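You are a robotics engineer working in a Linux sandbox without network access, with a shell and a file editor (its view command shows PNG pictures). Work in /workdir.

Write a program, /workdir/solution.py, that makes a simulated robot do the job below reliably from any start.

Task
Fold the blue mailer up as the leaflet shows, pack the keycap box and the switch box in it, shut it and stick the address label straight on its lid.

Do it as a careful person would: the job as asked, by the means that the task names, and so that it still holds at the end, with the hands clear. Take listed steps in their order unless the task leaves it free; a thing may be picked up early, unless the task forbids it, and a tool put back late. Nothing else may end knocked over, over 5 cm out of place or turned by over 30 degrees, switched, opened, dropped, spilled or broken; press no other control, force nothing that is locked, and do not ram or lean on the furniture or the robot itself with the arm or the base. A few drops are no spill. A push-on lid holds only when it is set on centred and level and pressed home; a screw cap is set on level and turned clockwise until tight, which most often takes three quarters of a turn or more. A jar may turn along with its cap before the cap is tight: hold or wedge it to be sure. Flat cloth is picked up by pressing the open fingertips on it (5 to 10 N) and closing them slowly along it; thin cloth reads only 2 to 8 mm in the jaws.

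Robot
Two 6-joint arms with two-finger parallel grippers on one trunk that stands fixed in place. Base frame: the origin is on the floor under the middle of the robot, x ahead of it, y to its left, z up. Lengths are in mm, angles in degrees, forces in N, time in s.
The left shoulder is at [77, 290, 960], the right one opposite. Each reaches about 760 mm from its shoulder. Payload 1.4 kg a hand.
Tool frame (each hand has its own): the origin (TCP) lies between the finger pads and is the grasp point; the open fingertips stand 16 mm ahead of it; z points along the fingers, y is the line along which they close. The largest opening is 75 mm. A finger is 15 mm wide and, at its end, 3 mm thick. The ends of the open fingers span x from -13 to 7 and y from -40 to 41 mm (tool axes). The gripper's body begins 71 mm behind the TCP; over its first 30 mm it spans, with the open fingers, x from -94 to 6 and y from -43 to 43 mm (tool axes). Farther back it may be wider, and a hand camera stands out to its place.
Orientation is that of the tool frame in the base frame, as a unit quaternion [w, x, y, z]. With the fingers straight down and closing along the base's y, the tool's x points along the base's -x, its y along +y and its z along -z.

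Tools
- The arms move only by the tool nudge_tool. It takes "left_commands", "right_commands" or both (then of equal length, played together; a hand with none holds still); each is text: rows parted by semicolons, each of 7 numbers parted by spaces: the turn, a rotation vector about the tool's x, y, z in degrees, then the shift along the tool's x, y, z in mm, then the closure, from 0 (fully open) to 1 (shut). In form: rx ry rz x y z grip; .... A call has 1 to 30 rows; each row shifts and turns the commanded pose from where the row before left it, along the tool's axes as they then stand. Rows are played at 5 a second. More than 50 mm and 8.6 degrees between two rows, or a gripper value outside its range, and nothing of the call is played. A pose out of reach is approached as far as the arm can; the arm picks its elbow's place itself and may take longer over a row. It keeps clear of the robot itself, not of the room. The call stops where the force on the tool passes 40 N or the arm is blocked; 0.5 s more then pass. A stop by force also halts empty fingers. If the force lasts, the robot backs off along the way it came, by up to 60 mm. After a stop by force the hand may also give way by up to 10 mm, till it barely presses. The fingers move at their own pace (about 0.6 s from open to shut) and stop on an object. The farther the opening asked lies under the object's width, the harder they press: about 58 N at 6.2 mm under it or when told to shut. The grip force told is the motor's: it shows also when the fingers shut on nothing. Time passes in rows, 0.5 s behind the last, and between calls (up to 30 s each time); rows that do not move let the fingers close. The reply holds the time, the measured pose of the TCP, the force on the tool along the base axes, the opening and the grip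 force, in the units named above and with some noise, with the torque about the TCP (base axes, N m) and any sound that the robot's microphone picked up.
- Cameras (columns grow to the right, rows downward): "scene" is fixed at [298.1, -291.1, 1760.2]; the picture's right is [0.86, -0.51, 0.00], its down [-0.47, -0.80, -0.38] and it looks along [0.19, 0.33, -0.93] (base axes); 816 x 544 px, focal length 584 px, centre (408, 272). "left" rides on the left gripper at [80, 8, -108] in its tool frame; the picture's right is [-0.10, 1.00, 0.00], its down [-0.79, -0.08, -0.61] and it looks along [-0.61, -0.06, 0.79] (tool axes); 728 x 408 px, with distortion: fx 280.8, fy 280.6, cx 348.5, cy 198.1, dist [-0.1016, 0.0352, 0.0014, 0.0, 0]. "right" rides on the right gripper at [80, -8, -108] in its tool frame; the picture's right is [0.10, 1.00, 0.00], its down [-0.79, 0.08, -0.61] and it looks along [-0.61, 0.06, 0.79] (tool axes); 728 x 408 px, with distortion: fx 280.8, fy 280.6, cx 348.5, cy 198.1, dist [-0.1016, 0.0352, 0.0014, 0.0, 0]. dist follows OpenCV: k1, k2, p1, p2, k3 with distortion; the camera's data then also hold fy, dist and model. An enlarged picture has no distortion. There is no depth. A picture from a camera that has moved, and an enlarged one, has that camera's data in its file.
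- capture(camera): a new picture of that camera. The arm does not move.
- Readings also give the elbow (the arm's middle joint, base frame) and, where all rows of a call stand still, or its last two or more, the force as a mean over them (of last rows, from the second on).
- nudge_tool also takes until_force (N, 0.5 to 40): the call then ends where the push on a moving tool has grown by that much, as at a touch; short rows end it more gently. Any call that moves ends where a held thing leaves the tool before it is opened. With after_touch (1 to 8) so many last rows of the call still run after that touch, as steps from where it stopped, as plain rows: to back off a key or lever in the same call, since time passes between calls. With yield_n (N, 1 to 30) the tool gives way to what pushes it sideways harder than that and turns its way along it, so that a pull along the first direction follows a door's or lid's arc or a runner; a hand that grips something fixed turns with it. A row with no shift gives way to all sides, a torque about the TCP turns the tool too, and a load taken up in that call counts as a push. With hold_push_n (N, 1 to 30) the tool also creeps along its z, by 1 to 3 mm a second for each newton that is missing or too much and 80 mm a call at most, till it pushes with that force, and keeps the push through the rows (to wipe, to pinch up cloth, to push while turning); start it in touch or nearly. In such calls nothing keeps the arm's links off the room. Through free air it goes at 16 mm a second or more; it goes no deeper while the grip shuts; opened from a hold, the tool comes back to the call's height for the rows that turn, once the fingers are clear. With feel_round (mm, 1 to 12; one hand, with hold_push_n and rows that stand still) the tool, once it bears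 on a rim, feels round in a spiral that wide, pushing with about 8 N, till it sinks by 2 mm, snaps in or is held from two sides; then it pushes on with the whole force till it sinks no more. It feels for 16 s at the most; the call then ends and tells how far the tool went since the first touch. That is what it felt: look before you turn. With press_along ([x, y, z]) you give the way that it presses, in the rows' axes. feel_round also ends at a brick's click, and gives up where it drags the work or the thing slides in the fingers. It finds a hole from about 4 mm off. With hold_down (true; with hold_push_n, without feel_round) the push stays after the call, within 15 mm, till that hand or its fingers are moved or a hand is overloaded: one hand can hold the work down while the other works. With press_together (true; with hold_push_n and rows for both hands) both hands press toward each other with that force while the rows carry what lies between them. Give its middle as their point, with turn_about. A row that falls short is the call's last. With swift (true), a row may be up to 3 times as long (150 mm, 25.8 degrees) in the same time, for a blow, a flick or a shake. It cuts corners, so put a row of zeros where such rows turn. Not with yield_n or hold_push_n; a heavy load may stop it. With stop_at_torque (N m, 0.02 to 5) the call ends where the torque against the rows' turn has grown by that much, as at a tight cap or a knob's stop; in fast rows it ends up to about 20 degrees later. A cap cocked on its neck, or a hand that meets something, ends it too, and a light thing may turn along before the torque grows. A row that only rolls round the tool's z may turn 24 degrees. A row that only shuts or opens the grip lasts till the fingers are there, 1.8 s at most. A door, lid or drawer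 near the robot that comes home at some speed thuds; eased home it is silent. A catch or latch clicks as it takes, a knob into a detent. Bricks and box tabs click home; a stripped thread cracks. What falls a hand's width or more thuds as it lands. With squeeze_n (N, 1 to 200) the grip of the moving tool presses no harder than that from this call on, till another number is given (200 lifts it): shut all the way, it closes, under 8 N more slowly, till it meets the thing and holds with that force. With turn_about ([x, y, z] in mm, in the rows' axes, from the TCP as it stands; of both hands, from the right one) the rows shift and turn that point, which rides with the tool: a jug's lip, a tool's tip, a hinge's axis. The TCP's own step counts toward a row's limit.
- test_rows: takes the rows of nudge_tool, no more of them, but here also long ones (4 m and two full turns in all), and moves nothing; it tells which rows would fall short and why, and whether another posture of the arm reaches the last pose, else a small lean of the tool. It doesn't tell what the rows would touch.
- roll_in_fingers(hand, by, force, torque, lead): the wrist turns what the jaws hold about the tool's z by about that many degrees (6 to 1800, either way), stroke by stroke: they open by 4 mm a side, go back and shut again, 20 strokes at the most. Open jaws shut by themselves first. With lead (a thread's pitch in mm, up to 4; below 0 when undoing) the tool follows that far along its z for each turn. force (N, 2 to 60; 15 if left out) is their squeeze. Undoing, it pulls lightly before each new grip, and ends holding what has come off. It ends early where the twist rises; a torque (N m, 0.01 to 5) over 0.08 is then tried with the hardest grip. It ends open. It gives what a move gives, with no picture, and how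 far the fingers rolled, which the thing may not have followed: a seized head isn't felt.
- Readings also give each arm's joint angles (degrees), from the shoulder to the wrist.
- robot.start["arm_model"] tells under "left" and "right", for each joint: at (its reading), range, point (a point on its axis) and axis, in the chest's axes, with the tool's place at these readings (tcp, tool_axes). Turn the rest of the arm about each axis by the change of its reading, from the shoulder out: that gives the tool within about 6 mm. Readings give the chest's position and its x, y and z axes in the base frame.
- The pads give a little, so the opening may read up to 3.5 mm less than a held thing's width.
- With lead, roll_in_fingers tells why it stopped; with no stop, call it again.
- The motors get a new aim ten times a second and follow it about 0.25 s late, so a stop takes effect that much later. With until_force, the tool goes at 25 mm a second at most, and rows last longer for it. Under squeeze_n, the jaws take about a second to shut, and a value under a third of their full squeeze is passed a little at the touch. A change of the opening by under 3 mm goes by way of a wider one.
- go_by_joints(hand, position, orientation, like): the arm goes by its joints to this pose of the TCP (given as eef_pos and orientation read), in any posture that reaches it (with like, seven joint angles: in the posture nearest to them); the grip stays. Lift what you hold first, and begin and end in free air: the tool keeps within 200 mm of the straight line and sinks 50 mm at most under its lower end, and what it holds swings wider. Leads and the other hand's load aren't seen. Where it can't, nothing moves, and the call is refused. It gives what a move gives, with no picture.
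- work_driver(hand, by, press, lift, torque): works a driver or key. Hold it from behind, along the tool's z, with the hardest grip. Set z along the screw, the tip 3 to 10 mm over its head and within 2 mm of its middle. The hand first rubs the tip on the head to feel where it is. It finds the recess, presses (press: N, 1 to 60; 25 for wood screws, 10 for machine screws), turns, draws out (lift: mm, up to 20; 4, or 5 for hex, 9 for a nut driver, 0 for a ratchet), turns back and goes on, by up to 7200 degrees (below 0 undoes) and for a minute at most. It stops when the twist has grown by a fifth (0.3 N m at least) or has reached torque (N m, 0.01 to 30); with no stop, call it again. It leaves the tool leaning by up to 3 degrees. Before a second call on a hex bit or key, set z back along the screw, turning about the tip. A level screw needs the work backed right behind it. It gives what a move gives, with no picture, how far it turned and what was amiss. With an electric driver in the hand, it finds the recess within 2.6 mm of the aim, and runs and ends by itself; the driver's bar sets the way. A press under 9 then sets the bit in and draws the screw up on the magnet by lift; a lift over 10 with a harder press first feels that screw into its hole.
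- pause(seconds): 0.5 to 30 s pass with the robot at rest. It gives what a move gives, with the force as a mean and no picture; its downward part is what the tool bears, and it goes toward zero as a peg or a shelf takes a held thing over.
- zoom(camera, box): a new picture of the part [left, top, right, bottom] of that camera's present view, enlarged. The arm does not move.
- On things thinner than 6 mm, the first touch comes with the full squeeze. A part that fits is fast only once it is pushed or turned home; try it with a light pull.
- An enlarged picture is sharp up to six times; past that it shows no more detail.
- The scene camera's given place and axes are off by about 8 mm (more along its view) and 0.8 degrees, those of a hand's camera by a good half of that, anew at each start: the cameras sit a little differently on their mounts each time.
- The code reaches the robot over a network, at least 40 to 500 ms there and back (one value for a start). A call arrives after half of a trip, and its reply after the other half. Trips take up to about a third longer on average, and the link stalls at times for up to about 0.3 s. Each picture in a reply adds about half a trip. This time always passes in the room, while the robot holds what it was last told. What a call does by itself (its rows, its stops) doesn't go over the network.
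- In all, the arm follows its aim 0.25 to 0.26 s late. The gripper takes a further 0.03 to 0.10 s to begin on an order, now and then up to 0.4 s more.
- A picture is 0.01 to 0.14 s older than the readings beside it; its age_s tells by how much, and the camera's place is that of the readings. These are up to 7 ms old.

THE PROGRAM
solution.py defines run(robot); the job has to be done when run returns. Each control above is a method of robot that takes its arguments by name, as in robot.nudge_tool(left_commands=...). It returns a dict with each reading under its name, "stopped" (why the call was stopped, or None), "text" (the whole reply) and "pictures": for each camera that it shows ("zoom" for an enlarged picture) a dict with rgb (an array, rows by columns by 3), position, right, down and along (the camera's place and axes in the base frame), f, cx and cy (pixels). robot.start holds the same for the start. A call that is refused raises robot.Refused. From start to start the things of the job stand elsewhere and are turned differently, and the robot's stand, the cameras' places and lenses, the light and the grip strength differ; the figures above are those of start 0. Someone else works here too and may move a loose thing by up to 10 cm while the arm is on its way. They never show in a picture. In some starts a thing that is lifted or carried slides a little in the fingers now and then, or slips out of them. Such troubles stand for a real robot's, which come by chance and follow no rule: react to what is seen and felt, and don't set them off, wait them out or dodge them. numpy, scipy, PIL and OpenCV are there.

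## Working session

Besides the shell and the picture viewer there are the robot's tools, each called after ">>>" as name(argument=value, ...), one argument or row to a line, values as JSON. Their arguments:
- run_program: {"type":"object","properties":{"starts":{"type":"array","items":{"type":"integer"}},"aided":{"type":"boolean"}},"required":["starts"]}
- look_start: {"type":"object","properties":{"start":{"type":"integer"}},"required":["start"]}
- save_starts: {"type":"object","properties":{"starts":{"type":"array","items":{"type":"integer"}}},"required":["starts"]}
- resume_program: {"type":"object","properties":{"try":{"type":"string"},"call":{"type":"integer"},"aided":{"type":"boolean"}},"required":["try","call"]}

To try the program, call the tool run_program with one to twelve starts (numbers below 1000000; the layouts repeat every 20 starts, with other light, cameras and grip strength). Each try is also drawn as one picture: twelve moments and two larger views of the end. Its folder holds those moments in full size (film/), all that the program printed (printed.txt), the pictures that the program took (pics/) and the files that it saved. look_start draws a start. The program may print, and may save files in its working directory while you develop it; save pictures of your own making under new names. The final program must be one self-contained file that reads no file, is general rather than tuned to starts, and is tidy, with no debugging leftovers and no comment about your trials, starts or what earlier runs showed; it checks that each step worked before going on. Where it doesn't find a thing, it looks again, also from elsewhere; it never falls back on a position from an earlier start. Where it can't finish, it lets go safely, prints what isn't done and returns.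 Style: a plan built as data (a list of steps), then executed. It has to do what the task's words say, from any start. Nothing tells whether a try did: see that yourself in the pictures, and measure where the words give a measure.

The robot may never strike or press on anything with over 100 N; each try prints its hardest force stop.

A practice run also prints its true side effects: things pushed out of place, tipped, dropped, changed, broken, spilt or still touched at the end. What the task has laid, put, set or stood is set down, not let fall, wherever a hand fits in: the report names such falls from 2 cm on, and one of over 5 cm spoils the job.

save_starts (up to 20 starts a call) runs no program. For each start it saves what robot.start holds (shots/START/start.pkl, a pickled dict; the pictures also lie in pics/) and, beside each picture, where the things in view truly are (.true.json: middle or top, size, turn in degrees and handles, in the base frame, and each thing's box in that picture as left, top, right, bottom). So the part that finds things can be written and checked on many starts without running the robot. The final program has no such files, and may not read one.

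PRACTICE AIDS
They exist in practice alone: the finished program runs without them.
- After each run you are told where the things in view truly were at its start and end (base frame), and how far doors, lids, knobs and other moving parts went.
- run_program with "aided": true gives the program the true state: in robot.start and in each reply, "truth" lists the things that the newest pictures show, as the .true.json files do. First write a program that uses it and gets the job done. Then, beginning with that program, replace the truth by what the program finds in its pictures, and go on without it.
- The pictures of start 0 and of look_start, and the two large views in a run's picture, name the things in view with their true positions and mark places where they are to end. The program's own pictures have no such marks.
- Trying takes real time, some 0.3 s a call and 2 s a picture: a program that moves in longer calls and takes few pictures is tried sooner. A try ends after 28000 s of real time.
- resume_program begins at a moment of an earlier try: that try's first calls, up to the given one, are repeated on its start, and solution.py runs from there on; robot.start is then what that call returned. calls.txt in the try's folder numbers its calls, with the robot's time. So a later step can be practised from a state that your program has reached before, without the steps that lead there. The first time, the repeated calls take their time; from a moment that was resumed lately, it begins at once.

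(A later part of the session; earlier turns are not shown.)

```bash
cd /workdir && head -c 29000 src/job.py
```

```text
# ---------------------------------------------------------------- the steps

WALL_ANGLES = np.arange(0, 100, 2.0)
LID_OUTCOMES = [{"lid": angle, "tuck": 88 if angle > 60 else 66} for angle in (90, 72, 55, 38, 20)]


def box_block(name, top):
    size = BOXES[name][0]
    return Block(top @ pose(p=(0, 0, -size[2] / 2)), size)


def feeder_block(label):
    return Block(label @ pose(p=(0, LABEL_TO_FEEDER, -FEEDER[2] / 2)), FEEDER)


def while_held(side, aims, hold):
    """The work of making a stroke while the other hand has a hold."""
    return [(side, aims, hold.aim), (hold.side, hold.way, None)]


def label_work(pin, grip):
    side, _, lean = grip
    laying, other = label_laying(side, lean), OTHER[side]
    return [(side, laying + [laying[-1].but(-40 * Y)], None), (other, label_hold(other, pin).way, laying[-1])]


class Job(Bench):
    """The steps of the job. Each raises Trouble unless it has seen, heard or felt that it worked."""

    def __init__(self, robot):
        super().__init__(robot)
        self.cramped = False
        self.labelling = self.label_site = None

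    def attempt(self, name, step, arguments, again=False):
        """Try a step once; gives whether it worked."""
        try:
            if again:
                self.recover()
            step(self, *arguments)
        except (Trouble, self.robot.Refused) as trouble:
            self.cramped = isinstance(trouble, NoRoom)
            print(f"Could not {name}: {trouble}.")
            return False
        self.doubts, self.least_room = [{}], LEAST_ROOM
        return True

    def recover(self):
        """Get ready to try a step again."""
        self.belief.loosen("mailer", (10, 10, 4))
        if "clutter" in self.things and not self.locate():
            raise Trouble("the mailer can't be made out")
        self.doubts = [{}]
        if self.cramped:
            self.clear_boxes(150)
            self.least_room -= 3

    def find_blank(self):
        for side in SIGN:
            self.reset(side, self.parking[side])
        view = self.picture("scene")
        T, _ = find_mailer(view, self.camera(view), standing(WORKSPACE), {}, 320, np.arange(-180, 180, 4))
        self.belief.expect("mailer", site_of(T), (8, 8, 3))
        if not self.look("scene"):
            raise Trouble("the flat mailer isn't in sight")
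        self.survey(view)

    def survey(self, view=None):
        """Find what else stands on the table."""
        view = view or self.picture("scene")
        camera = self.camera(view)
        for name, (size, _) in BOXES.items():
            top, match = find_box(view, camera, standing(WORKSPACE, size[2]), name, 450)
            if match > 0.6:
                self.things[name] = box_block(name, top)
        label, match = find_label(view, camera, standing(WORKSPACE, FEEDER[2]), 420, np.arange(-180, 180, 6), True)
        if match > 0.72:
            self.things.update(feeder=feeder_block(label), label=Block(label, (*LABEL, 10)))
        panels = [apply(self.belief.mailer(), EDGES[name][0]) for name in PANELS]
        self.things["clutter"] = Clutter(view, camera, panels, [thing.corners() for name, thing in self.things.items() if name != "clutter"])

    def find_things(self):
        """Survey the table anew, search for what is hidden, and slide boxes off the blank."""
        self.survey()
        hidden = [name for name in [*BOXES, "label"] if name not in self.things]
        for name in hidden:
            if name in BOXES:
                self.sight_box(name)
            else:
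                self.sight_label()
        if hidden:
            self.let_go()
            self.survey()
        for _ in range(2):
            self.clear_boxes(8)

    def sight_fingertips(self, side):
        """Hold the open fingertips over the blank till the hand's camera sees them plainly."""
        for y, lean, azimuth in itertools.product((50, 0), (-8, 8, 22), (90, 60, 120, 20)):
            sight = 60 * np.tan(np.radians(31 + lean))
            aim = hand(side, (sight * sin(azimuth), y - sight * cos(azimuth), 60), (azimuth, 0, lean), JAWS)
            if self.margin(side, [aim], self.belief.mailer()) > 10:
                self.reach(side, [aim])
                if self.see_fingertips(side):
                    return
                self.look(side)
                self.belief.loosen(side + " mount", (1, 1, 1, 0.1, 0.1, 0.1))
        raise Trouble(f"the {side} hand's camera doesn't see the fingertips")

    def calibrate(self, side):
        """Look at the blank from several sides, to learn where the hand truly is."""
        self.sight_fingertips(side)
        stances = itertools.product((-60, -15, 30, 75, 120), (-28, 0, 30), (-8, 15, 42))
        poses = np.array([self.belief.mailer() @ hand(side, (0, 60, 0), stance).back(100).T for stance in stances])
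        joints, room = inverse(side, poses)[0], self.margin(side, [Aim(np.eye(4), JAWS)], poses)
        novelty = np.where(np.minimum(room, clearance(arm_balls(side, joints, JAWS), [TABLE]) - 15) > 12, 1000.0, -1)
        looks = int(self.look(side))
        for _ in range(10):
            novelty = np.minimum(novelty, np.linalg.norm((joints - self.arms[side].q) * (1, 1, 1, 1, 1.5, 0.4), axis=1))
            self.reach(side, [Aim(np.eye(4), JAWS)], poses[novelty.argmax()])
            looks += self.look(side)
            if looks > 5:
                return self.park(side)
        raise Trouble(f"the {side} hand's camera didn't see enough")

    def handles(self):
        """The holds by which the mailer can be moved as it now is: grips if there is room for one, else fingertips pressed on it."""
        grips = [wall_hold(side) for side in SIGN if self.angle("front") > 60]
        grips += [lid_hold(side, lean, self.belief.angles()) for side in SIGN for lean in LID_LEANS
                  if self.angle("back") > 62 and self.angle(side + " wing") < 30]
        grips += [tuck_end_hold(side, lean, self.belief.angles()) for side in SIGN for lean in TUCK_LEANS
                  if "back" in self.belief.locked and self.angle("lid") < 30 < self.angle("tuck")]
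        if self.angle("lid") > 75:
            return [top_hold(side) for side, arm in self.arms.items() if not len(arm.load)]
        if any(self.angle("back") > 30 or self.margin(grip.side, grip.way, self.belief.mailer()) > 0 for grip in grips):
            return grips
        return [floor_hold(side) for side in SIGN]

    def rate(self, work, *choices, dragged=False):
        """The best score that a site has for some work, and the arguments, one of each choice, that give it."""
        best, chosen = -40.0, None
        for arguments in itertools.product(*choices):
            site = self.site_for(work(*arguments), dragged, best + 1)
            if site:
                best, chosen = site.score, arguments
        return best, chosen

    def choose(self, work, *choices):
        """The arguments with which some work is best done; earlier ones count for more."""
        _, chosen = self.rate(work, *choices, dragged=not any(self.exits.values()) and self.handles()[0].force > 0)
        if chosen is None:
            raise NoRoom
        return chosen

    def shift(self, work, place):
        """Move the mailer to a site for some work; in two stages if no handle can be reached both here and there."""
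        def move(handle, work):
            self.take_hold(handle)
            self.carry(handle.side, work + [(handle.side, handle.way, None)])
            self.leave(handle.side)

        handles, frames = self.handles(), np.array([self.belief.mailer(), standing(place)])
        rooms = np.array([self.margin(handle.side, handle.way, frames) for handle in handles]).clip(max=16)
        for i in np.argsort(-rooms.min(1), kind="stable"):
            handle = handles[i]
            if rooms[i, 0] > self.least_room and self.site_for(work + [(handle.side, handle.way, None)], handle.force > 0):
                return move(handle, work)
        first, last = (handles[i] for i in (rooms + rooms[:, ::-1] / 20).argmax(0))
        move(first, [(last.side, last.way, None)])
        move(last, work)

    def bring(self, work, hold=None):
        """Move the mailer to where there is room for some work, and take a hold on it there. Gives whether it had to be moved."""
        work = work + ([(hold.side, hold.way, None)] if hold else [])
        now, handles = self.belief.mailer(), self.handles()
        site = self.site_for(work, handles[0].force > 0)
        if not site:
            raise NoRoom
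        carries = hold and any(np.allclose(hold.aim.T, handle.aim.T) for handle in handles) and self.margin(hold.side, hold.way, now) > 3
        elsewhere = not np.allclose(site.place, site_of(now))
        if elsewhere and not carries:
            self.shift(work, site.place)
        if hold:
            self.take_hold(hold)
        if carries:
            self.carry(hold.side, work)
        return elsewhere

    def bend_flap(self, flap, enough, tilts):
        """Nip a flap between its edge and its crease and lever it up, a little higher each time."""
        def work(tilt, x, side):
            return [(side, nip_landing(side, flap, x)[::3] + [nip(side, flap, x, tilt)], None)]

        manners = itertools.cycle(((-2, 10), (-3, 13), (-1.5, 16), (-1, 8.5), (-4, 12), (-2.5, 22)))
        slant, squeeze = next(manners)
        for count in range(20):
            before = self.angle(flap)
            if before >= enough:
                return
            if not count or self.site_for(work(tilt, x, side), stay=True).room < self.least_room:
                tilt, x, side = self.choose(work, tilts, (25, -25), SIGN)
                self.bring(work(tilt, x, side))
                self.approach(side, nip_landing(side, flap, x))
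            landing, levering = nip_landing(side, flap, x, slant), nip_levering(side, flap, x, slant, tilt)
            self.reach(side, landing + levering[::5])
            self.exits[side] = [(0, 0, 0), (0, 0, 55)]
            self.stroke(side, landing, 100)
            opening = min(self.pinch(side, levering, squeeze) + 10, JAWS)
            self.stroke(side, [levering[-1].but(3 * Z, opening), levering[-1].but(15 * Z, opening), landing[0]], 150)
            self.exits[side] = []
            self.belief.loosen(flap, 10)
            self.inspect(side, {flap: WALL_ANGLES})
            if self.angle(flap) < before + 3:
                slant, squeeze = next(manners)
        raise Trouble("the flap doesn't stay up")

    def raise_front(self):
        """Push the front wall in as far as it goes, so that it springs back to upright."""
        def work(stance, lean, side):
            return while_held(side, front_push(side, lean, now)[::2], braced_hold(OTHER[side], stance))

        now = self.angle("front")
        stance, lean, side = self.choose(work, ((15, 48, 5), (0, 36, -5)), (16, 28), SIGN)
        way = front_push(side, lean, now)
        self.bring(work(stance, lean, side), braced_hold(OTHER[side], stance))
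        self.approach(side, way)
        self.doubts = [{"front": angle} for angle in (20, 40, 60, 80)]
        self.belief.expect("front", 82, 6)
        self.stroke(side, way[:-4], 50)
        for aim in way[-4:]:
            self.stroke(side, [aim], 50)
        self.wait(6)
        self.stroke(side, [way[-5].but(-4 * Y), way[-5].but((0, -20, 45))], 300)
        self.leave(OTHER[side])
        self.confirm(side, ["front"], 75, 96, "the front wall leans out")

    def lead_lid(self, first, last, seconds):
        """Lead the lid by its tuck flap along a part of its arc, keep it there and come back with it."""
        def work(stance, lean, side, first=first, last=last):
            return while_held(side, lid_arc(side, lean)[last:first:-2], flap_hold(OTHER[side], stance))

        def gripping(side):
            return [(side, tuck_hold(side, self.belief.angles()).way, None)]

        choices = ((0, 32, 22), (0, 32, -5)), (3, 18)
        side = next((side for side, arm in self.arms.items() if self.exits[side] and not arm.aim.force.any()), None)
        if not side:
            side = max(SIGN, key=lambda side: self.rate(gripping, [side])[0] + self.rate(work, *choices, [side], [4], [11])[0])
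            self.bring([], tuck_hold(side, self.belief.angles()))
        stance, lean, _ = self.choose(work, *choices, [side])
        arc = lid_arc(side, lean)
        self.carry(side, work(stance, lean, side))
        self.take_hold(flap_hold(OTHER[side], stance))
        self.doubts = [{"back": back, "lid": 4, "tuck": tuck} for back in (0, 20, 40, 60, 80) for tuck in (10, 50)]
        self.stroke(side, arc[first:last + 1], 100)
        self.wait(seconds)
        self.stroke(side, [aim.but() for aim in arc[last - 1:last // 2:-1]], 150)
        return side

    def lift_lid(self):
        """Bend the back wall till the lid stays clear of the table."""
        side = self.lead_lid(0, 7, 2)
        for crease, angle, spread in (("back", 58, 5), ("lid", 3, 4), ("tuck", 47, 5)):
            self.belief.expect(crease, angle, spread)
        self.park(OTHER[side])

    def raise_back(self):
        """Lead the lid over to the front as far as it goes, so that the back wall springs back to upright."""
        side = self.lead_lid(4, 11, 9)
        self.exits[side] = [(0, 0, 0), (0, -22, 55)]
        self.leave(side)
        for crease, angle, spread in (("back", 80, 5), ("lid", 6, 4), ("tuck", 12, 10)):
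            self.belief.expect(crease, angle, spread)
        self.leave(OTHER[side])
        self.peer(side, apply(self.belief.mailer(), (0, 0, 70)))
        self.confirm(side, ["back"], 74, 96, "the back wall leans out")

    def fold_ears(self, side):
        """Sweep the ears of one side in, while the other hand holds the front wall upright."""
        other = OTHER[side]
        held = wall_grip(other, 88).but(force=(0, 0, -4))
        sweeps = {"front": ear_sweep(side, "front", 88), "back": ear_sweep(side, "back", self.angle("back"))}
        self.bring([(side, sweeps["front"] + sweeps["back"], held)], wall_hold(other))
        self.stroke(other, [held])
        self.belief.expect("front", 88, 2)
        for wall, sweep in sweeps.items():
            ear = f"{side} {wall} ear"
            if self.angle(ear) < 82:
                self.approach(side, sweep)
                self.stroke(side, sweep)
                self.wait(4)
                self.stroke(side, [aim.but() for aim in sweep[-2:3:-1]] + [sweep[4].but(mirrored(side, (30, 0, 50)))], 150)
                self.belief.expect(ear, 90, 8)
                self.belief.loosen("mailer", (2, 2, 1.5))
        self.leave(other)
        self.belief.expect("front", 81, 2)
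        self.belief.expect("back", 68, 5)
        self.peer(other, apply(self.belief.mailer(), mirrored(side, (30, 0, 50))))
        self.confirm(other, [f"{side} {wall} ear" for wall in sweeps], 80, 120, "an ear sprang back")

    def press_home(self, side):
        """Squeeze a rolled side flat, ease the jaws till it swells a little, and slide them down it till its tab is heard to click."""
        clicks = self.clicks
        for count in range(6):
            if count:
                self.pinch(side, [side_grip(side, 11)] * 6, 60)
                self.stroke(side, [side_grip(side, 11, 14), side_grip(side, 26, 14)])
            tight = self.pinch(side, [side_grip(side, 21)] * 6, 60)
            if tight < 5:
                break
            for squeeze in (7, 5, 3.5):
                if self.pinch(side, [side_grip(side, 21)] * 2, squeeze) > tight + 0.25:
                    break
            with contextlib.suppress(Stopped):
                self.stroke(side, [side_grip(side, height, 0, force) for height, force in ((15, 3), (10, 8), (9, 13), (9, 13), (9, 13))], 40)
            if self.clicks > clicks:
                return
        raise Trouble("the side's tab didn't click home")

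    def fold_side(self, side):
        """Tip the mailer by its lid, get under a side's flap, roll it over the ears and push it home."""
        def held(lean):
            """The lid stays back till the flap is past its wing."""
            back = self.angle("back")
            return lid_grip(other, lean, back, min(self.angle("lid"), 86 - back))

        def upright(lean):
            return lid_grip(other, lean, 89, 11 * first).but(force=-0.5 * Z)

        def straightening(lean):
            return [lid_grip(other, lean, 90, lid) for lid in ((-19, 0) if first else (0,))]

        def work(lean):
            return [(side, under + roll[:-4:2], held(lean)), (side, roll[-5::2] + [side_grip(side, 9, 0, 10)], upright(lean)),
                    (other, [held(lean).placed(side_lifted(side)), upright(lean), *straightening(lean)] + lid_hold(other, lean, self.belief.angles()).way, None)]

        other, creases = OTHER[side], [f"{side} {part}" for part in ("outer", "top", "inner")]
        flat, roll = bool(self.angle(side + " outer") < 20), flap_roll(side, self.angle(side + " inner") > 25)
        first, under = "back" not in self.belief.locked, under_flap(side) if flat else [roll[0].back(40)]
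        lean, = self.choose(work, LID_LEANS)
        self.bring(work(lean), lid_hold(other, lean, self.belief.angles()))
        self.reach(side, under)
        if flat:
            self.stroke(other, [held(lean).placed(side_lifted(side))])
            self.stroke(side, under)
        self.stroke(other, [held(lean).but(force=-0.5 * Z)])
        self.doubts = [dict(zip(creases, angles)) for angles in ((3, 1, 1), (40, 2, 2), (53, 47, 57), (90, 81, 99))]
        self.lead(side, under[-1:] + roll[:-4], 60)
        self.stroke(other, [upright(lean)])
        self.stroke(side, roll[-4:], 60)
        self.exits[side] = [(0, 0, 4), (0, -25, 70)]
        self.press_home(side)
        self.doubts = [{}]
        for crease, angle in zip(creases + ["back", side + " front ear", side + " back ear"], (89.6, 83, 96, 90.5, 89.5, 89.5)):
            self.belief.lock(crease, angle)
        self.stroke(other, straightening(lean), 120)
        self.belief.expect("lid", 0, 3)
        self.leave(side)
        self.leave(other)
        self.inspect(side)

    def views_of_table(self):
        """Pictures of the table, each with the site that it looks at: first the scene camera's, then the hands'."""
        self.unshade(apply(standing(WORKSPACE), np.mgrid[-350:351:50, -250:251:50, 0:1].reshape(3, -1).T), 0.05)
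        yield self.picture("scene"), WORKSPACE
        for (x, y), side in itertools.product(((500, 220), (300, 220), (450, 0)), SIGN):
            if self.peer(side, (x, y * SIGN[side], TABLE_Z), 200):
                yield self.picture(side), (x, y * SIGN[side], -90)

    def sight_box(self, name):
        for view, site in self.views_of_table():
            top, match = find_box(view, self.camera(view), standing(site, BOXES[name][0][2]), name, 450)
            if match > 0.6:
                self.things[name] = box_block(name, top)
                return
        raise Trouble(f"the {name} isn't in sight")

    def approach_box(self, name, side, aim, frame):
        """Reach an aim over a box and see from there where the box is."""
        self.reach(side, [aim.but(opening=70)], frame)
        view = self.picture(side)
        top, match = find_box(view, self.camera(view), standing(site_of(frame), BOXES[name][0][2]), name, 130)
        if match < 0.55 or np.abs(wrap(site_of(top) - site_of(frame))).max() > 20:
            raise Trouble(f"the {name} isn't where it was")
        self.things[name], self.arms[side].frame = box_block(name, top), standing(site_of(top))

    def slide_box(self, name, worth):
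        """Drag a box under the fingertips, to the site that is worth most among those to which the way is clear."""
        def free(sites):
            points = apply(standing(sites, 12), rim)
            return np.min([block.distance(points).min(-1) for block in blocks] + [self.support(points)], 0)

        now, blocks = site_of(self.things[name].T), self.blocks(but=name)
        rim = np.mgrid[-1:2, -2:3, 0:1].reshape(3, -1).T * np.divide(BOXES[name][0], (2, 4, 1))
        sites = now + np.mgrid[-160:161:20, -160:161:20, 0:1].reshape(3, -1).T
        sites = sites[np.min([free(now + share * (sites - now)) for share in np.linspace(0.1, 1, 7)], 0) > min(free(now) - 1, 12)]
        values = worth(sites) - np.linalg.norm(sites - now, axis=1) / 20
        stances = itertools.product(range(-90, 181, 30), (0, -20, 20), (0, -20, 20, 40))
        holds = [box_press(side, stance, y) for stance in stances for side in SIGN for y in (0, -15, 15)]
        rooms = np.array([min(self.margin(hold.side, hold.way, standing(now), blocks=blocks), 14) + hold.aim.T[2, 3] / 8 for hold in holds])
        best = np.argsort(-rooms)[:24:2]
        rooms = np.array([np.minimum(self.margin(holds[i].side, holds[i].way, standing(sites), blocks=blocks), rooms[i] - 4) for i in best])
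        row, column = np.unravel_index((np.minimum(rooms, 5 * rooms) + values).argmax(), rooms.shape)
        hold, shift = holds[best[row]], sites[column] - now
        if rooms[row, column] < 3 * self.least_room:
            raise Trouble(f"the {name} can't be reached")
        if shift.any():
            self.approach_box(name, hold.side, hold.way[0], standing(now))
            self.close_on(hold)
            self.drag(hold.side, now, now + shift)
            self.things[name].T[:3, 3] += shift
            self.leave(hold.side)
            self.sight_box(name)

    def clear_boxes(self, distance):
        """Slide those boxes out of the mailer's way that lie within a distance of it."""
        def away(sites):
            card = np.concatenate([self.card(), apply(standing(USUAL_SITE), card_points({}))])
            return cdist(sites[:, :2], card[:, :2]).min(1).clip(max=140) / 4

        for name in BOXES:
            if name in self.things and not self.is_packed(name) and self.things[name].distance(self.card()).min() < distance:
                self.slide_box(name, away)
                self.inspect("scene")

    def is_packed(self, name):
        corners = apply(inv(self.belief.mailer()) @ self.things[name].T, rectangle(*BOXES[name][0][:2]))
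        return (np.abs(corners[:, :2]) < (79, 56)).all()

    def pick_box(self, name, side, frame, lean):
        size, aim, arm = BOXES[name][0], box_grip(side, lean, 70), self.arms[side]
        self.approach_box(name, side, aim.but(45 * Z), frame)
        self.stroke(side, [aim.but(30 * Z), aim], 100)
        self.settle(side)
        if abs(self.pinch(side, [aim.but(opening=0)] * 6, 16) - size[0]) > 4:
            self.stroke(side, [aim, aim.but(45 * Z)], 200)
            raise Trouble(f"the {name} isn't between the jaws")
        arm.load, arm.origin = Block(inv(arm.aim.T) @ self.things.pop(name).T, size).balls(), arm.aim
        self.stroke(side, [aim.but(35 * Z, 0)])

    def put_box(self, name, side, way):
        arm = self.arms[side]
        self.approach(side, way)
        if arm.opening < BOXES[name][0][0] - 5:
            arm.load = NO_LOAD
            raise Trouble(f"the {name} slipped out")
        self.stroke(side, way)
        self.release(side, arm.frame[:3, :3] @ (0, -15, 80))
        self.belief.loosen("mailer", (6, 6, 3))

    def grip_for(self, name, half):
        """The hand, frame and lean with which a box can be picked up; it is slid to an open place if need be."""
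        def rooms(sites):
            return np.array([self.margin(side, [box_grip(side, lean, 70).but(z * Z) for z in (0, 45)], standing(sites + turn * Z), blocks=blocks)
                             for side, turn, lean in grips])

        blocks, grips = self.blocks(but=name), list(itertools.product((half, OTHER[half]), (0, 180), (33, 27, 40)))
        for _ in range(3):
            if rooms(site_of(self.things[name].T)).max() < 8:
                self.slide_box(name, lambda sites: rooms(sites).max(0).clip(max=25))
        site = site_of(self.things[name].T)
        if rooms(site).max() < 0:
            raise Trouble(f"the {name} can't be gripped")
        side, turn, lean = grips[rooms(site).clip(max=15).argmax()]
        return side, standing(site + turn * Z), lean

    def pack(self, name, half):
        """Lay a box in one half of the mailer."""
        size = BOXES[name][0]
        self.sight_box(name)
        for _ in range(4):
            if self.is_packed(name):
                del self.things[name]
                return
            side, frame, lean = self.grip_for(name, half)
            way = box_lowering(side, lean, size, half)
            if self.margin(side, way, self.belief.mailer()) < 4 and self.bring([(side, way, None)]):
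                self.sight_box(name)
                continue
            self.pick_box(name, side, frame, lean)
            self.put_box(name, side, way)
            self.peer(side, apply(self.belief.mailer(), (0, 0, 50)))
            self.inspect(side)
            view = self.picture(side)
            top, match = find_box(view, self.camera(view), self.belief.mailer() @ pose(p=(0, 0, size[2] + CARD / 2)), name, 40)
            self.things[name] = box_block(name, top)
            if match < 0.5:
                self.sight_box(name)
        raise Trouble(f"the {name} doesn't lie in the mailer")

    def fold_tuck(self):
        """Lean the lid forward and sweep its tuck flap over with one finger."""
        def leaning(lean, side):
            return lid_grip(OTHER[side], lean, 90, 17).but(force=-2 * Z)

        def work(lean, side):
            held = leaning(lean, side)
            return [(side, tuck_sweep(side, 16), held), (OTHER[side], [held] + lid_hold(OTHER[side], lean, self.belief.angles()).way, None)]

        lean, side = self.choose(work, (69, -48), SIGN)
        other, sweep = OTHER[side], tuck_sweep(side, 16)
        self.bring(work(lean, side), lid_hold(other, lean, self.belief.angles()))
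        self.doubts = [{"lid": 8, "tuck": tuck} for tuck in (5, 35, 65)]
        self.stroke(other, [leaning(lean, side)])
        self.belief.expect("lid", 20, 3)
        self.belief.loosen("mailer", (4, 4, 2))
        self.look("scene")
        self.reach(side, sweep)
        self.stroke(side, sweep, 70)
        self.exits[side] = [(0, 0, 0), (0, 0, 60)]
        self.wait(2)
        self.leave(side, JAWS)
        self.leave(other)
        self.belief.expect("lid", 10, 5)
        self.belief.expect("tuck", 66, 6)
        self.confirm(other, ["tuck"], 50, 100, "the tuck flap sprang back")

    def fold_wing(self, side):
        """Sweep a wing round and pinch it to the lid. The other hand keeps the lid back, so that the wing clears the side wall."""
        def held(lean):
            return tuck_grip(other, lean, lid, self.angle("tuck")).but(force=-1.5 * Z)

        def work(lean, other_lean):
            return [(side, wing_sweep(side, lean, lid)[::2] + wing_exit(side, lean, lid), held(other_lean)),
                    (other, [held(other_lean)] + tuck_end_hold(other, other_lean, self.belief.angles()).way, None)]

        other, wing, lid = OTHER[side], side + " wing", self.angle("lid") - 4
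        lean, other_lean = self.choose(work, LID_LEANS, TUCK_LEANS)
        sweep, shut = wing_sweep(side, lean, lid), wing_grip(side, lean, lid)
        self.bring(work(lean, other_lean), tuck_end_hold(other, other_lean, self.belief.angles()))
        self.stroke(other, [held(other_lean)])
        self.approach(side, sweep)
        self.doubts = [{"lid": 6, wing: angle} for angle in (0, 50, 96)]
        self.lead(side, sweep, 70)
        self.pinch(side, [sweep[-1].toward(shut, share) for share in np.linspace(0.15, 1, 7)], 200)
        self.wait(1.5)
        self.stroke(side, wing_exit(side, lean, lid), 120)
        self.leave(other)
        self.belief.expect(wing, 95, 6)
        self.belief.expect("lid", 6, 4)
        self.confirm(other, [wing], 84, 120, "the wing sprang back")

    def tuck_in(self):
        """Take the lid and its bent tuck flap between the fingertips, and lead them down till the flap is behind the front wall."""
        def work(side):
            return [(side, tuck_sweep(side, lid, tuck) + lid_closing(side, lid) + front_squaring(side), None)]

        lid, tuck = self.angle("lid"), self.angle("tuck")
        side, = self.choose(work, SIGN)
        self.bring(work(side))
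        self.approach(side, tuck_sweep(side, lid, tuck) + lid_closing(side, lid))
        self.doubts = LID_OUTCOMES
        self.stroke(side, tuck_sweep(side, lid, tuck), 60)
        self.stroke(side, lid_closing(side, lid), 60)
        self.exits[side] = [(0, 0, 4), (0, 0, 60)]
        self.stroke(side, front_squaring(side))
        return side

    def lid_is_down(self, side):
        """Whether a look along the lid from low at one side shows no card above the walls."""
        aims = [hand(side, (70, -40, 85), (azimuth, 0, lean), JAWS) for lean in (40, 28) for azimuth in (90, 70)]
        aim = max(aims, key=lambda aim: min(self.margin(side, [aim], self.belief.mailer()), 8))
        with contextlib.suppress(Trou
```

```bash
cd /workdir && tail -c +29001 src/job.py
```

```text
ble):
            self.reach(side, [aim])
            view = self.picture(side)
            above = apply(self.belief.mailer(), mirrored(side, np.mgrid[-66:-55:5, -44:-33:5, 70:71].reshape(3, -1).T))
            pixels = view.project(apply(inv(self.camera(view)), above))[None]
            return (view.shows(pixels) & ~is_blue(view.sample(pixels))).mean() > 0.6
        return False

    def shut(self):
        """Tuck the lid in, keep it pressed, and see that it stays down by itself."""
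        if self.angle("lid") < 62:
            side = self.tuck_in()
        else:
            side = max(SIGN, key=lambda side: self.margin(side, top_hold(side).way, self.belief.mailer()))
            self.take_hold(top_hold(side))
        self.doubts = LID_OUTCOMES
        self.wait(5)
        self.leave(side, 60)
        self.belief.loosen("mailer", (8, 8, 3))
        self.inspect(side, outcomes=LID_OUTCOMES)
        if self.angle("lid") < 62 or not (self.lid_is_down(side) or self.lid_is_down(OTHER[side])):
            raise Trouble("the lid isn't shut")
        for crease, angle in (("lid", 91), ("tuck", 88), ("left wing", 95), ("right wing", 95)):
            self.belief.lock(crease, angle)

    def sight_label(self):
        for view, site in self.views_of_table():
            label, match = find_label(view, self.camera(view), standing(site, FEEDER[2]), 420, np.arange(-180, 180, 6), True)
            if match > 0.72:
                self.things.update(feeder=feeder_block(label), label=Block(label, (*LABEL, 10)))
                return
        raise Trouble("the label isn't in sight")

    def peel_label(self, side, stance):
        """Scoop the label's free end up with the lower finger, pinch it and peel it off the feeder."""
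        def sighting():
            view = self.picture(side)
            return find_label(view, self.camera(view), self.things["label"].T, 20, np.arange(-12, 13, 4))

        arm, scoop = self.arms[side], label_scoop(side, stance)
        self.reach(side, scoop, self.things["label"].T)
        arm.frame, match = sighting()
        if match < 0.55:
            raise Trouble("the label isn't where it was")
        self.stroke(side, scoop[1:3], 60)
        self.settle(side)
        self.stroke(side, scoop[3:], 40)
        self.pinch(side, [label_grip(side, stance, -25, z, opening) for z, opening in ((4, 20), (6, 14), (7, 9), (8, 4), (9, 0), (9, 0), (9, 0))], 20)
        self.stroke(side, [label_grip(side, stance, -20, 35), label_grip(side, stance, -25, 75)], 40)
        if sighting()[1] > 0.55:
            raise Trouble("the label stayed on the feeder")
        hanging = arm.frame @ pose(rot((-95 - stance[1], 0, 0)), (0, -25, 75)) @ pose(p=27 * Y)
        arm.load, arm.origin = Block(inv(arm.aim.T) @ hanging, self.things.pop("label").size).balls(), None

    def take_label(self):
        """Take the label in a grip with which it can be laid on the lid."""
        def room(grip):
            side, tilt, lean = grip
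            blocks = [thing for name, thing in self.things.items() if name not in ("label", "feeder")]
            return self.margin(side, label_scoop(side, (90, tilt, lean)), self.things["label"].T, blocks=blocks)

        self.sight_label()
        grips = itertools.product(SIGN, (-58, -52, -45), range(-30, 41, 10))
        grips = sorted(grips, key=lambda grip: abs(grip[2] - 10) / 8 + grip[1] / 3 - min(room(grip), 12))
        self.labelling = self.choose(label_work, PIN_STANCES, [grip for grip in grips[:5] if room(grip) > self.least_room])
        side, tilt, lean = self.labelling[1]
        self.bring(label_work(*self.labelling))
        self.peel_label(side, (90, tilt, lean))

    def label_on_lid(self):
        """Where the label lies on the lid, and how far it is turned."""
        lid = self.belief.mailer() @ pose(p=LID_TOP * Z)
        for name in ("scene", *SIGN):
            if name == "scene" or self.peer(name, lid[:3, 3]):
                view = self.picture(name, self.card() if name == "scene" else None, 30)
                label, match = find_label(view, self.camera(view), lid, 50, np.arange(-40, 41, 4))
                if match > 0.55:
                    return site_of(inv(lid) @ label)
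        raise Trouble("the label isn't on the lid")

    def lay_label(self):
        """Lay the label on the lid, and pin it there with the other hand while the jaws let go."""
        pin, (side, _, lean) = self.labelling
        arm, other, laying = self.arms[side], OTHER[side], label_laying(side, lean)
        if len(arm.load):
            if self.site_for(label_work(*self.labelling), stay=True).room < 2 * self.least_room:
                self.bring(label_work(*self.labelling))
            self.approach(side, laying)
            self.stroke(side, laying, 40)
            arm.load, self.exits[side] = NO_LOAD, [(0, 0, 0), (0, -9, -5), (0, -31, 0), (0, -40, 35)]
            with contextlib.suppress(Trouble):
                self.reach(other, label_hold(other, pin).way, arm.frame)
                self.close_on(label_hold(other, pin))
            self.stroke(side, [laying[-1].but(opening=10)], 40)
            self.park(side)
        self.let_go()
        self.inspect("scene")
        self.label_site = self.label_on_lid()

    def press_label(self):
        """Press the label on from end to end, and see that it lies straight."""
        x, y, _ = self.label_site
        for along in (26, 0, -26):
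            presses = [top_hold(side, x, y + along, 34, 6) for side in SIGN]
            press = max(presses, key=lambda press: min(self.margin(press.side, press.way, self.belief.mailer()), 6))
            self.take_hold(press)
            self.leave(press.side)
        self.let_go()
        self.inspect("scene")
        if (np.abs(self.label_on_lid()) > (41, 11, 6)).any():
            raise Trouble("the label doesn't lie straight on the lid")


PLAN = [
    ("find the mailer", Job.find_blank, ()),
    ("calibrate the left arm", Job.calibrate, ("left",)),
    ("calibrate the right arm", Job.calibrate, ("right",)),
    ("find the boxes and the label", Job.find_things, ()),
    ("bend the front wall's edge up", Job.bend_flap, ("front", 11, (22, 18))),
    ("raise the front wall", Job.raise_front, ()),
    ("stand the tuck flap up", Job.bend_flap, ("tuck", 48, (40, 30))),
    ("lift the lid", Job.lift_lid, ()),
    ("raise the back wall", Job.raise_back, ()),
    ("fold the left ears in", Job.fold_ears, ("left",)),
    ("fold the right ears in", Job.fold_ears, ("right",)),
    ("fold the left side", Job.fold_side, ("left",)),
    ("fold the right side", Job.fold_side, ("right",)),
    ("pack the keycap box", Job.pack, ("keycap box", "left")),
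    ("pack the switch box", Job.pack, ("switch box", "right")),
    ("fold the tuck flap over", Job.fold_tuck, ()),
    ("fold the right wing in", Job.fold_wing, ("right",)),
    ("fold the left wing in", Job.fold_wing, ("left",)),
    ("shut the lid", Job.shut, ()),
    ("take the label", Job.take_label, ()),
    ("lay the label on the lid", Job.lay_label, ()),
    ("press the label on", Job.press_label, ()),
]


TRIES = 4


def run(robot):
    job = Job(robot)
    for number, (name, step, arguments) in enumerate(PLAN):
        if not any(job.attempt(name, step, arguments, again=count > 0) for count in range(TRIES)):
            job.attempt("let go", Job.let_go, ())
            print("Not done: " + "; ".join(name for name, _, _ in PLAN[number:]) + ".")
            return
    print("Done: the mailer is folded, packed, shut and labelled.")
```

```bash
cd /workdir && cat src/bench.py
```

```text
# ---------------------------------------------------------------- working at the table

Site = collections.namedtuple("Site", "place room score")
LEAST_ROOM = -3.0    # room is counted from a safe distance, so a little less than none will do
USUAL_SITE = np.array([380.0, 70, -90])
SITE_GRID = np.mgrid[-120:136:15, -180:181:15, -75:76:7.5].reshape(3, -1).T


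def parking(side, eye):
    """The tool's pose, out of the way, at which an arm hides least of the table from an eye."""
    spots = np.mgrid[200:701:25, -330:371:25, 750:751].reshape(3, -1).T
    weights = np.exp(-((spots[:, :2] - (400, 40)) ** 2).sum(1) / 250 ** 2)
    postures = [np.array([-swing, 0, 92, 78, 90, 0.0]) for swing in range(20, 91, 10)]
    hidden = [weights @ shaded(eye, spots, shading_balls(side, q, JAWS)) / weights.sum() - q[0] / 5000 for q in postures]
    return forward(side, postures[np.argmin(hidden)])[0]


class Bench(Body):
    """The robot at its table: it looks at the mailer, and moves in a thing's frame, clear of what stands there."""

    def __init__(self, robot):
        super().__init__(robot)
        self.things, self.least_room = {}, LEAST_ROOM
        self.doubts = [{}]    # the sets of angles, one of which holds if the present stroke fails
        self.exits = {side: [] for side in SIGN}
        self.parking = {side: parking(side, self.lenses["scene"].told[:3, 3]) for side in SIGN}

    def angle(self, crease):
        return self.belief.get(crease)[0]

    def card(self):
        return apply(self.belief.mailer(), card_points(self.belief.angles()))

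    def blocks(self, but=None):
        return [thing for name, thing in self.things.items() if name != but] + panel_blocks(self.belief.mailer(), self.belief.angles())

    def support(self, points):
        return self.things["clutter"].support(points).min(-1)

    # Planning

    def posture(self, side, aim, frame):
        """The room to an arm's limits at an aim, its balls, and its balls as the motors are told it."""
        q, room = inverse(side, inv(self.belief.base(side)) @ frame @ aim.T)
        read = q - self.belief.bend(side, USUAL_TORQUE)
        led = read + yielding(side, q, frame[..., :3, :3] @ aim.force)
        return np.minimum(room, range_room(read)), arm_balls(side, q, aim.opening), arm_balls(side, led, aim.opening)

    def margin(self, side, aims, frame, partner=None, blocks=None):
        """How much room (mm or degrees) a stroke has to the arm's limits, the things, the table's edge and the other hand's aim.

        frame may be a stack of frames.
        """
        gaps = []
        for aim in aims:
            room, balls, led = self.posture(side, aim, frame)
            gaps += [room - 3, clearance(balls, TRUNK + (blocks or list(self.things.values()))) - 5, clearance(led, TRUNK) - 19]
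            if aim.force[2] < -4:
                gaps.append(self.support(balls[..., :4, :3]))
            if partner:
                _, others, others_led = self.posture(OTHER[side], partner, frame)
                gaps += [arm_gap(led, others) - 20, arm_gap(led, others_led) - 4]
        return np.min(gaps, 0)

    def best_site(self, now, gaps, dragged, best, enough=16.0):
        """The site at which the least of some gaps (functions of sites) is widest, that gap and a score; near sites count for more."""
        sites = np.r_[[now], USUAL_SITE + SITE_GRID + wrap(now - USUAL_SITE, 7.5) * Z]
        costs = sum(np.linalg.norm((sites - site) * (1, 1, 3), axis=1) / 50 for site in (now, USUAL_SITE))
        costs += dragged * 10 * np.abs(sites - now)[:, 2]
        costs[0] -= 3
        choice = None
        for batch in np.split(np.argsort(costs), [1, 50, 250, 1000, 3000]):
            least = np.full(len(batch), enough)
            for gap in gaps:
                if len(batch) and enough - costs[batch[0]] > best:
                    least = np.minimum(least, gap(sites[batch]))
                hopeful = (least - costs[batch] > best) & (least > self.least_room)
                batch, least = batch[hopeful], least[hopeful]
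            if len(batch):
                i = np.argmax(least - costs[batch])
                best, choice = least[i] - costs[batch[i]], (sites[batch[i]], least[i])
        return choice and Site(*choice, best)

    def site_for(self, work, dragged=False, best=-40.0, stay=False):
        """The best site of the mailer for some strokes, and its score. Each is given as a hand, its aims and the other hand's aim.

        A mailer that is dragged under the fingertips hardly turns.
        """
        now, card = self.belief.get("mailer"), card_points(self.belief.angles())

        def free(sites):
            gap = np.min([thing.distance(apply(standing(sites, 8), card)).min(-1) for thing in self.things.values()], 0)
            return np.minimum(gap, 4 * gap)

        def room(side, aim, partner):
            return lambda sites: self.margin(side, [aim], standing(sites), partner)

        slack = 18 - min(free(now), 10)
        gaps = [room(side, aim, None) for side, aims, _ in work for aim in aims[::-1]]
        gaps += [free, lambda sites: self.support(apply(standing(sites), rectangle(60, 50)))]
        gaps += [lambda sites, share=share: free(now + share * (sites - now)) + slack for share in (0.2, 0.4, 0.6, 0.8)]
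        gaps += [room(side, aim, partner) for side, aims, partner in work if partner for aim in aims]
        return Site(now, min(gap(now[None])[0] for gap in gaps), 0) if stay else self.best_site(now, gaps, dragged, best)

    # Moving

    def reach(self, side, aims, frame=None):
        """Take a hand to the first aim of a stroke; the other hand makes room if it is free."""
        self.leave(side)
        arm, other = self.arms[side], OTHER[side]
        arm.frame = self.belief.mailer() if frame is None else frame
        aims = [aim.placed(arm.frame) for aim in aims]
        if not self.exits[other] and clearance(np.array([self.balls(side, aim) for aim in aims]), [], self.balls(other)).min() < 30:
            self.park(other)
        self.travel(side, aims[0], self.blocks())

    def approach(self, side, aims):
        """Reach a stroke's first aim and see from there where the mailer is."""
        self.reach(side, aims)
        if not self.look(side) and self.belief.fit.wrong and not self.exits[OTHER[side]]:
            self.belief.loosen("mailer", (15, 15, 6))
            if not self.look(side):
                raise Trouble("the mailer isn't where it was")
        self.arms[side].frame = self.belief.mailer()

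    def stroke(self, side, aims, speed=80.0):
        self.move(side, [aim.placed(self.arms[side].frame) for aim in aims], speed)

    def lead(self, side, aims, speed, most=22.0):
        """Make a stroke that leads a flap. If the fingertips fall too far behind, the flap has caught: they go back the way they came."""
        for count in range(3, len(aims) + 3, 3):
            self.stroke(side, aims[count - 3:count], speed)
            if self.lag(side) > most:
                self.stroke(side, aims[:count][-2::-1], 100)
                raise Trouble("the flap caught on something")

    def pinch(self, side, aims, force):
        """Play one row for each aim, with jaws that squeeze this hard; gives their opening."""
        aims = [aim.placed(self.arms[side].frame) for aim in aims]
        self.play(side, [(aim, self.belief.joints(side, aim.T)) for aim in aims], squeeze_n=force)
        return self.arms[side].opening

    def take_hold(self, hold):
        self.approach(hold.side, hold.way)
        self.close_on(hold)

    def close_on(self, hold):
        side, aim = hold.side, hold.aim
        self.exits[side] = [(0, 0, 0), hold.outside]
        if hold.force:
            self.stroke(side, [hold.way[0], aim.but(8 * Z), aim.but(1.5 * Z), aim.but(1.5 * Z, force=-hold.force * Z), aim.but(1.5 * Z, force=hold.way[1].force)], 110)
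            return
        self.stroke(side, hold.way, 100)
        self.settle(side)
        if not 1 < self.pinch(side, [aim.but(opening=opening) for opening in (24, 11, 0, 0, 0)], 50) < 6:
            raise Trouble(f"the {side} hand didn't get hold of the card")
        self.belief.loosen("mailer", (4, 4, 1.5))
        for crease, angle in hold.bends.items():
            self.belief.expect(crease, angle, 5)

    def leave(self, side, opening=0.0):
        """Let go of the card, if a hand holds it."""
        arm, shifts, self.exits[side] = self.arms[side], self.exits[side], []
        if shifts:
            opening = max(opening, arm.aim.opening, 34.0 * (arm.aim.opening < arm.opening - 0.7))
            self.move(side, [arm.aim.but(arm.frame[:3, :3] @ shift, opening) for shift in shifts], 150)

    def withdraw(self, side):
        """Let go, and draw a hand out from among the card, wherever a stroke has left it."""
        self.leave(side)
        aim = self.arms[side].aim
        ways = [aim.but()] + [aim.back(back).but(up * Z) for back, up in ((40, 10), (70, 10), (40, 50), (0, 80))]
        ways = [way for way in ways if inverse(side, way.T)[1] > 0 and clearance(self.balls(side, way), TRUNK, self.balls(OTHER[side])) > 0]
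        for way in sorted(ways, key=lambda way: -min(clearance(self.balls(side, way), self.blocks()), 10)):
            with contextlib.suppress(Stopped):
                return self.move(side, [way], 120)

    def park(self, side):
        self.leave(side)
        if np.linalg.norm(self.arms[side].aim.T[:3, 3] - self.parking[side][:3, 3]) > 40:
            self.travel(side, Aim(self.parking[side], self.arms[side].aim.opening), self.blocks())

    def release(self, side, shift):
        """Open the jaws a little round a load that has been set down, and draw them away."""
        arm = self.arms[side]
        arm.load, opening = NO_LOAD, min(arm.opening + 10, JAWS)
        self.move(side, [arm.aim.but(), arm.aim.but(opening=opening), arm.aim.but(shift, opening)], 150)

    def let_go(self):
        """Put a box back where it came from, and take both hands off the work and out of the way."""
        for side, arm in self.arms.items():
            self.withdraw(side)
            if len(arm.load) and arm.origin:
                self.travel(side, arm.origin.but(35 * Z), self.blocks())
                self.move(side, [arm.origin], 80)
                self.release(side, 45 * Z)
        for side in SIGN:
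            self.park(side)

    def drag(self, side, here, there):
        """Take what a hand grips or presses on over the table, from one site to another."""
        arm = self.arms[side]
        start, moves = arm.aim, [standing(site) @ inv(standing(here)) for site in np.linspace(here, there, 3)]
        pull = 0.55 * start.force[2] * unit((start.T - moves[-1] @ start.T)[:3, 3])
        self.move(side, [Aim(D @ start.T, start.opening, start.force + pull) for D in moves] + [start.placed(moves[-1])], 90)
        arm.frame = moves[-1] @ arm.frame

    def carry(self, side, work):
        """Take the mailer to a site for some work, with the hand that grips it or presses on it."""
        arm = self.arms[side]
        for count in range(4):
            now, start = self.belief.get("mailer"), arm.aim
            if count and self.site_for(work, stay=True).room > 6:
                return
            site = self.site_for(work + [(side, [start.placed(inv(self.belief.mailer()))], None)], start.force.any())
            if not site:
                raise NoRoom
            if np.allclose(site.place, now):
                return
            if not self.exits[OTHER[side]]:
                self.park(OTHER[side])
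            self.drag(side, now, site.place)
            doubt = 0.15 * (site.place - now) * start.force.any()
            self.belief.x[self.belief.index["mailer"]] = site.place - doubt
            self.belief.loosen("mailer", (8, 8, 4) + np.abs(doubt))
            if not self.look("scene") and start.force.any() and not self.search_near(80):
                raise Trouble("the mailer didn't come along")

    # Looking

    def look(self, name, scans=None, outcomes=({},)):
        """Bring the belief up to date from one picture. Gives whether the mailer and the creases in scans were seen.

        scans names creases and the angles that each may have; outcomes are whole sets of angles, of which one holds.
        """
        view = self.picture(name, self.card() if name == "scene" else None, 30)
        before = {side: self.belief.tool(side, arm.wanted) for side, arm in self.arms.items()}
        for crease in CREASES:
            self.belief.loosen(crease, 1.5 * (abs(self.angle(crease)) > 1))
        trials = [self.belief.supposing(outcome) for outcome in outcomes]
        best = max(trials, key=lambda trial: (trial.see_mailer(view), trial.fit.score))
        self.belief.fit, seen = best.fit, best.fit.good
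        if not seen:
            return False
        self.belief = best
        for crease, candidates in (scans or {}).items():
            angle = scan_crease(view, inv(self.camera(view)) @ best.mailer(), best.angles(), crease, candidates)
            if angle is None:
                seen = False
            elif abs(angle - self.angle(crease)) > 4:
                best.expect(crease, angle, 2)
        for side, arm in self.arms.items():
            change = best.tool(side, arm.wanted) @ inv(before[side])
            arm.aim, arm.frame = arm.aim.placed(change), change @ arm.frame
        return seen

    def peer(self, side, point, distance=110.0, skip=0):
        """Take a hand to where its camera has a good view of a point; False if it can't."""
        frame = pose(standing(WORKSPACE)[:3, :3], point)
        aims = [hand(side, (0, 0, 0), (azimuth, 0, lean), JAWS).back(distance) for lean in (5, 25, 45) for azimuth in (0, 45, 90)]
        aims = [aim for aim in aims if self.margin(side, [aim], frame) > 10 and clearance(self.balls(side, aim.placed(frame)), self.blocks()) > 15]
        if len(aims) > skip:
            self.reach(side, [aims[skip]], frame)
        return len(aims) > skip

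    def unshade(self, points, share=0.2):
        """Park the free arms that hide more than a share of some points from the scene camera."""
        for side, arm in self.arms.items():
            if not self.exits[side] and shaded(self.lenses["scene"].told[:3, 3], points, shading_balls(side, arm.q, arm.opening)).mean() > share:
                self.park(side)

    def inspect(self, side, scans=None, outcomes=({},)):
        """Look at the mailer with one camera after another, till it and the creases in scans are seen."""
        self.belief.loosen("mailer", (4, 4, 2))
        if self.look(side, scans, outcomes):
            return
        self.belief.loosen("mailer", (10, 10, 4))
        self.unshade(self.card())
        if self.look("scene", scans, outcomes):
            return
        self.locate()
        for side in SIGN:
            if self.peer(side, apply(self.belief.mailer(), (0, 0, 50))) and self.look(side, scans, outcomes):
                return
        raise Trouble("the mailer can't be made out")

    def confirm(self, side, creases, least, most, complaint):
        """See that creases are folded at least so far; if they don't seem to be, a second look from elsewhere decides."""
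        scans = {crease: np.arange(0, most + 1, 2.0) for crease in creases}
        for again in (False, True):
            if again:
                self.peer(side, apply(self.belief.mailer(), (0, 0, 50)))
                for crease in creases:
                    self.belief.loosen(crease, 5)
            self.inspect(side, scans)
            if min(map(self.angle, creases)) >= least:
                return
        raise Trouble(complaint)

    def locate(self):
        """Search for the mailer with both arms out of the way."""
        self.let_go()
        return self.search_near(130)

    def search_near(self, span):
        """Search the scene camera's picture for the mailer, round its last place."""
        belief = self.belief
        view = self.picture("scene", self.card(), span + 20)
        finds = [find_mailer(view, self.camera(view), belief.mailer(), {**belief.angles(), **doubt}, span, np.arange(-40, 41, 4)) for doubt in self.doubts]
        belief.expect("mailer", site_of(max(finds, key=lambda find: find[1])[0]), (8, 8, 3))
        for crease in CREASES:
            belief.loosen(crease, 4 * (abs(self.angle(crease)) > 1))
        return self.look("scene", outcomes=self.doubts)
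```

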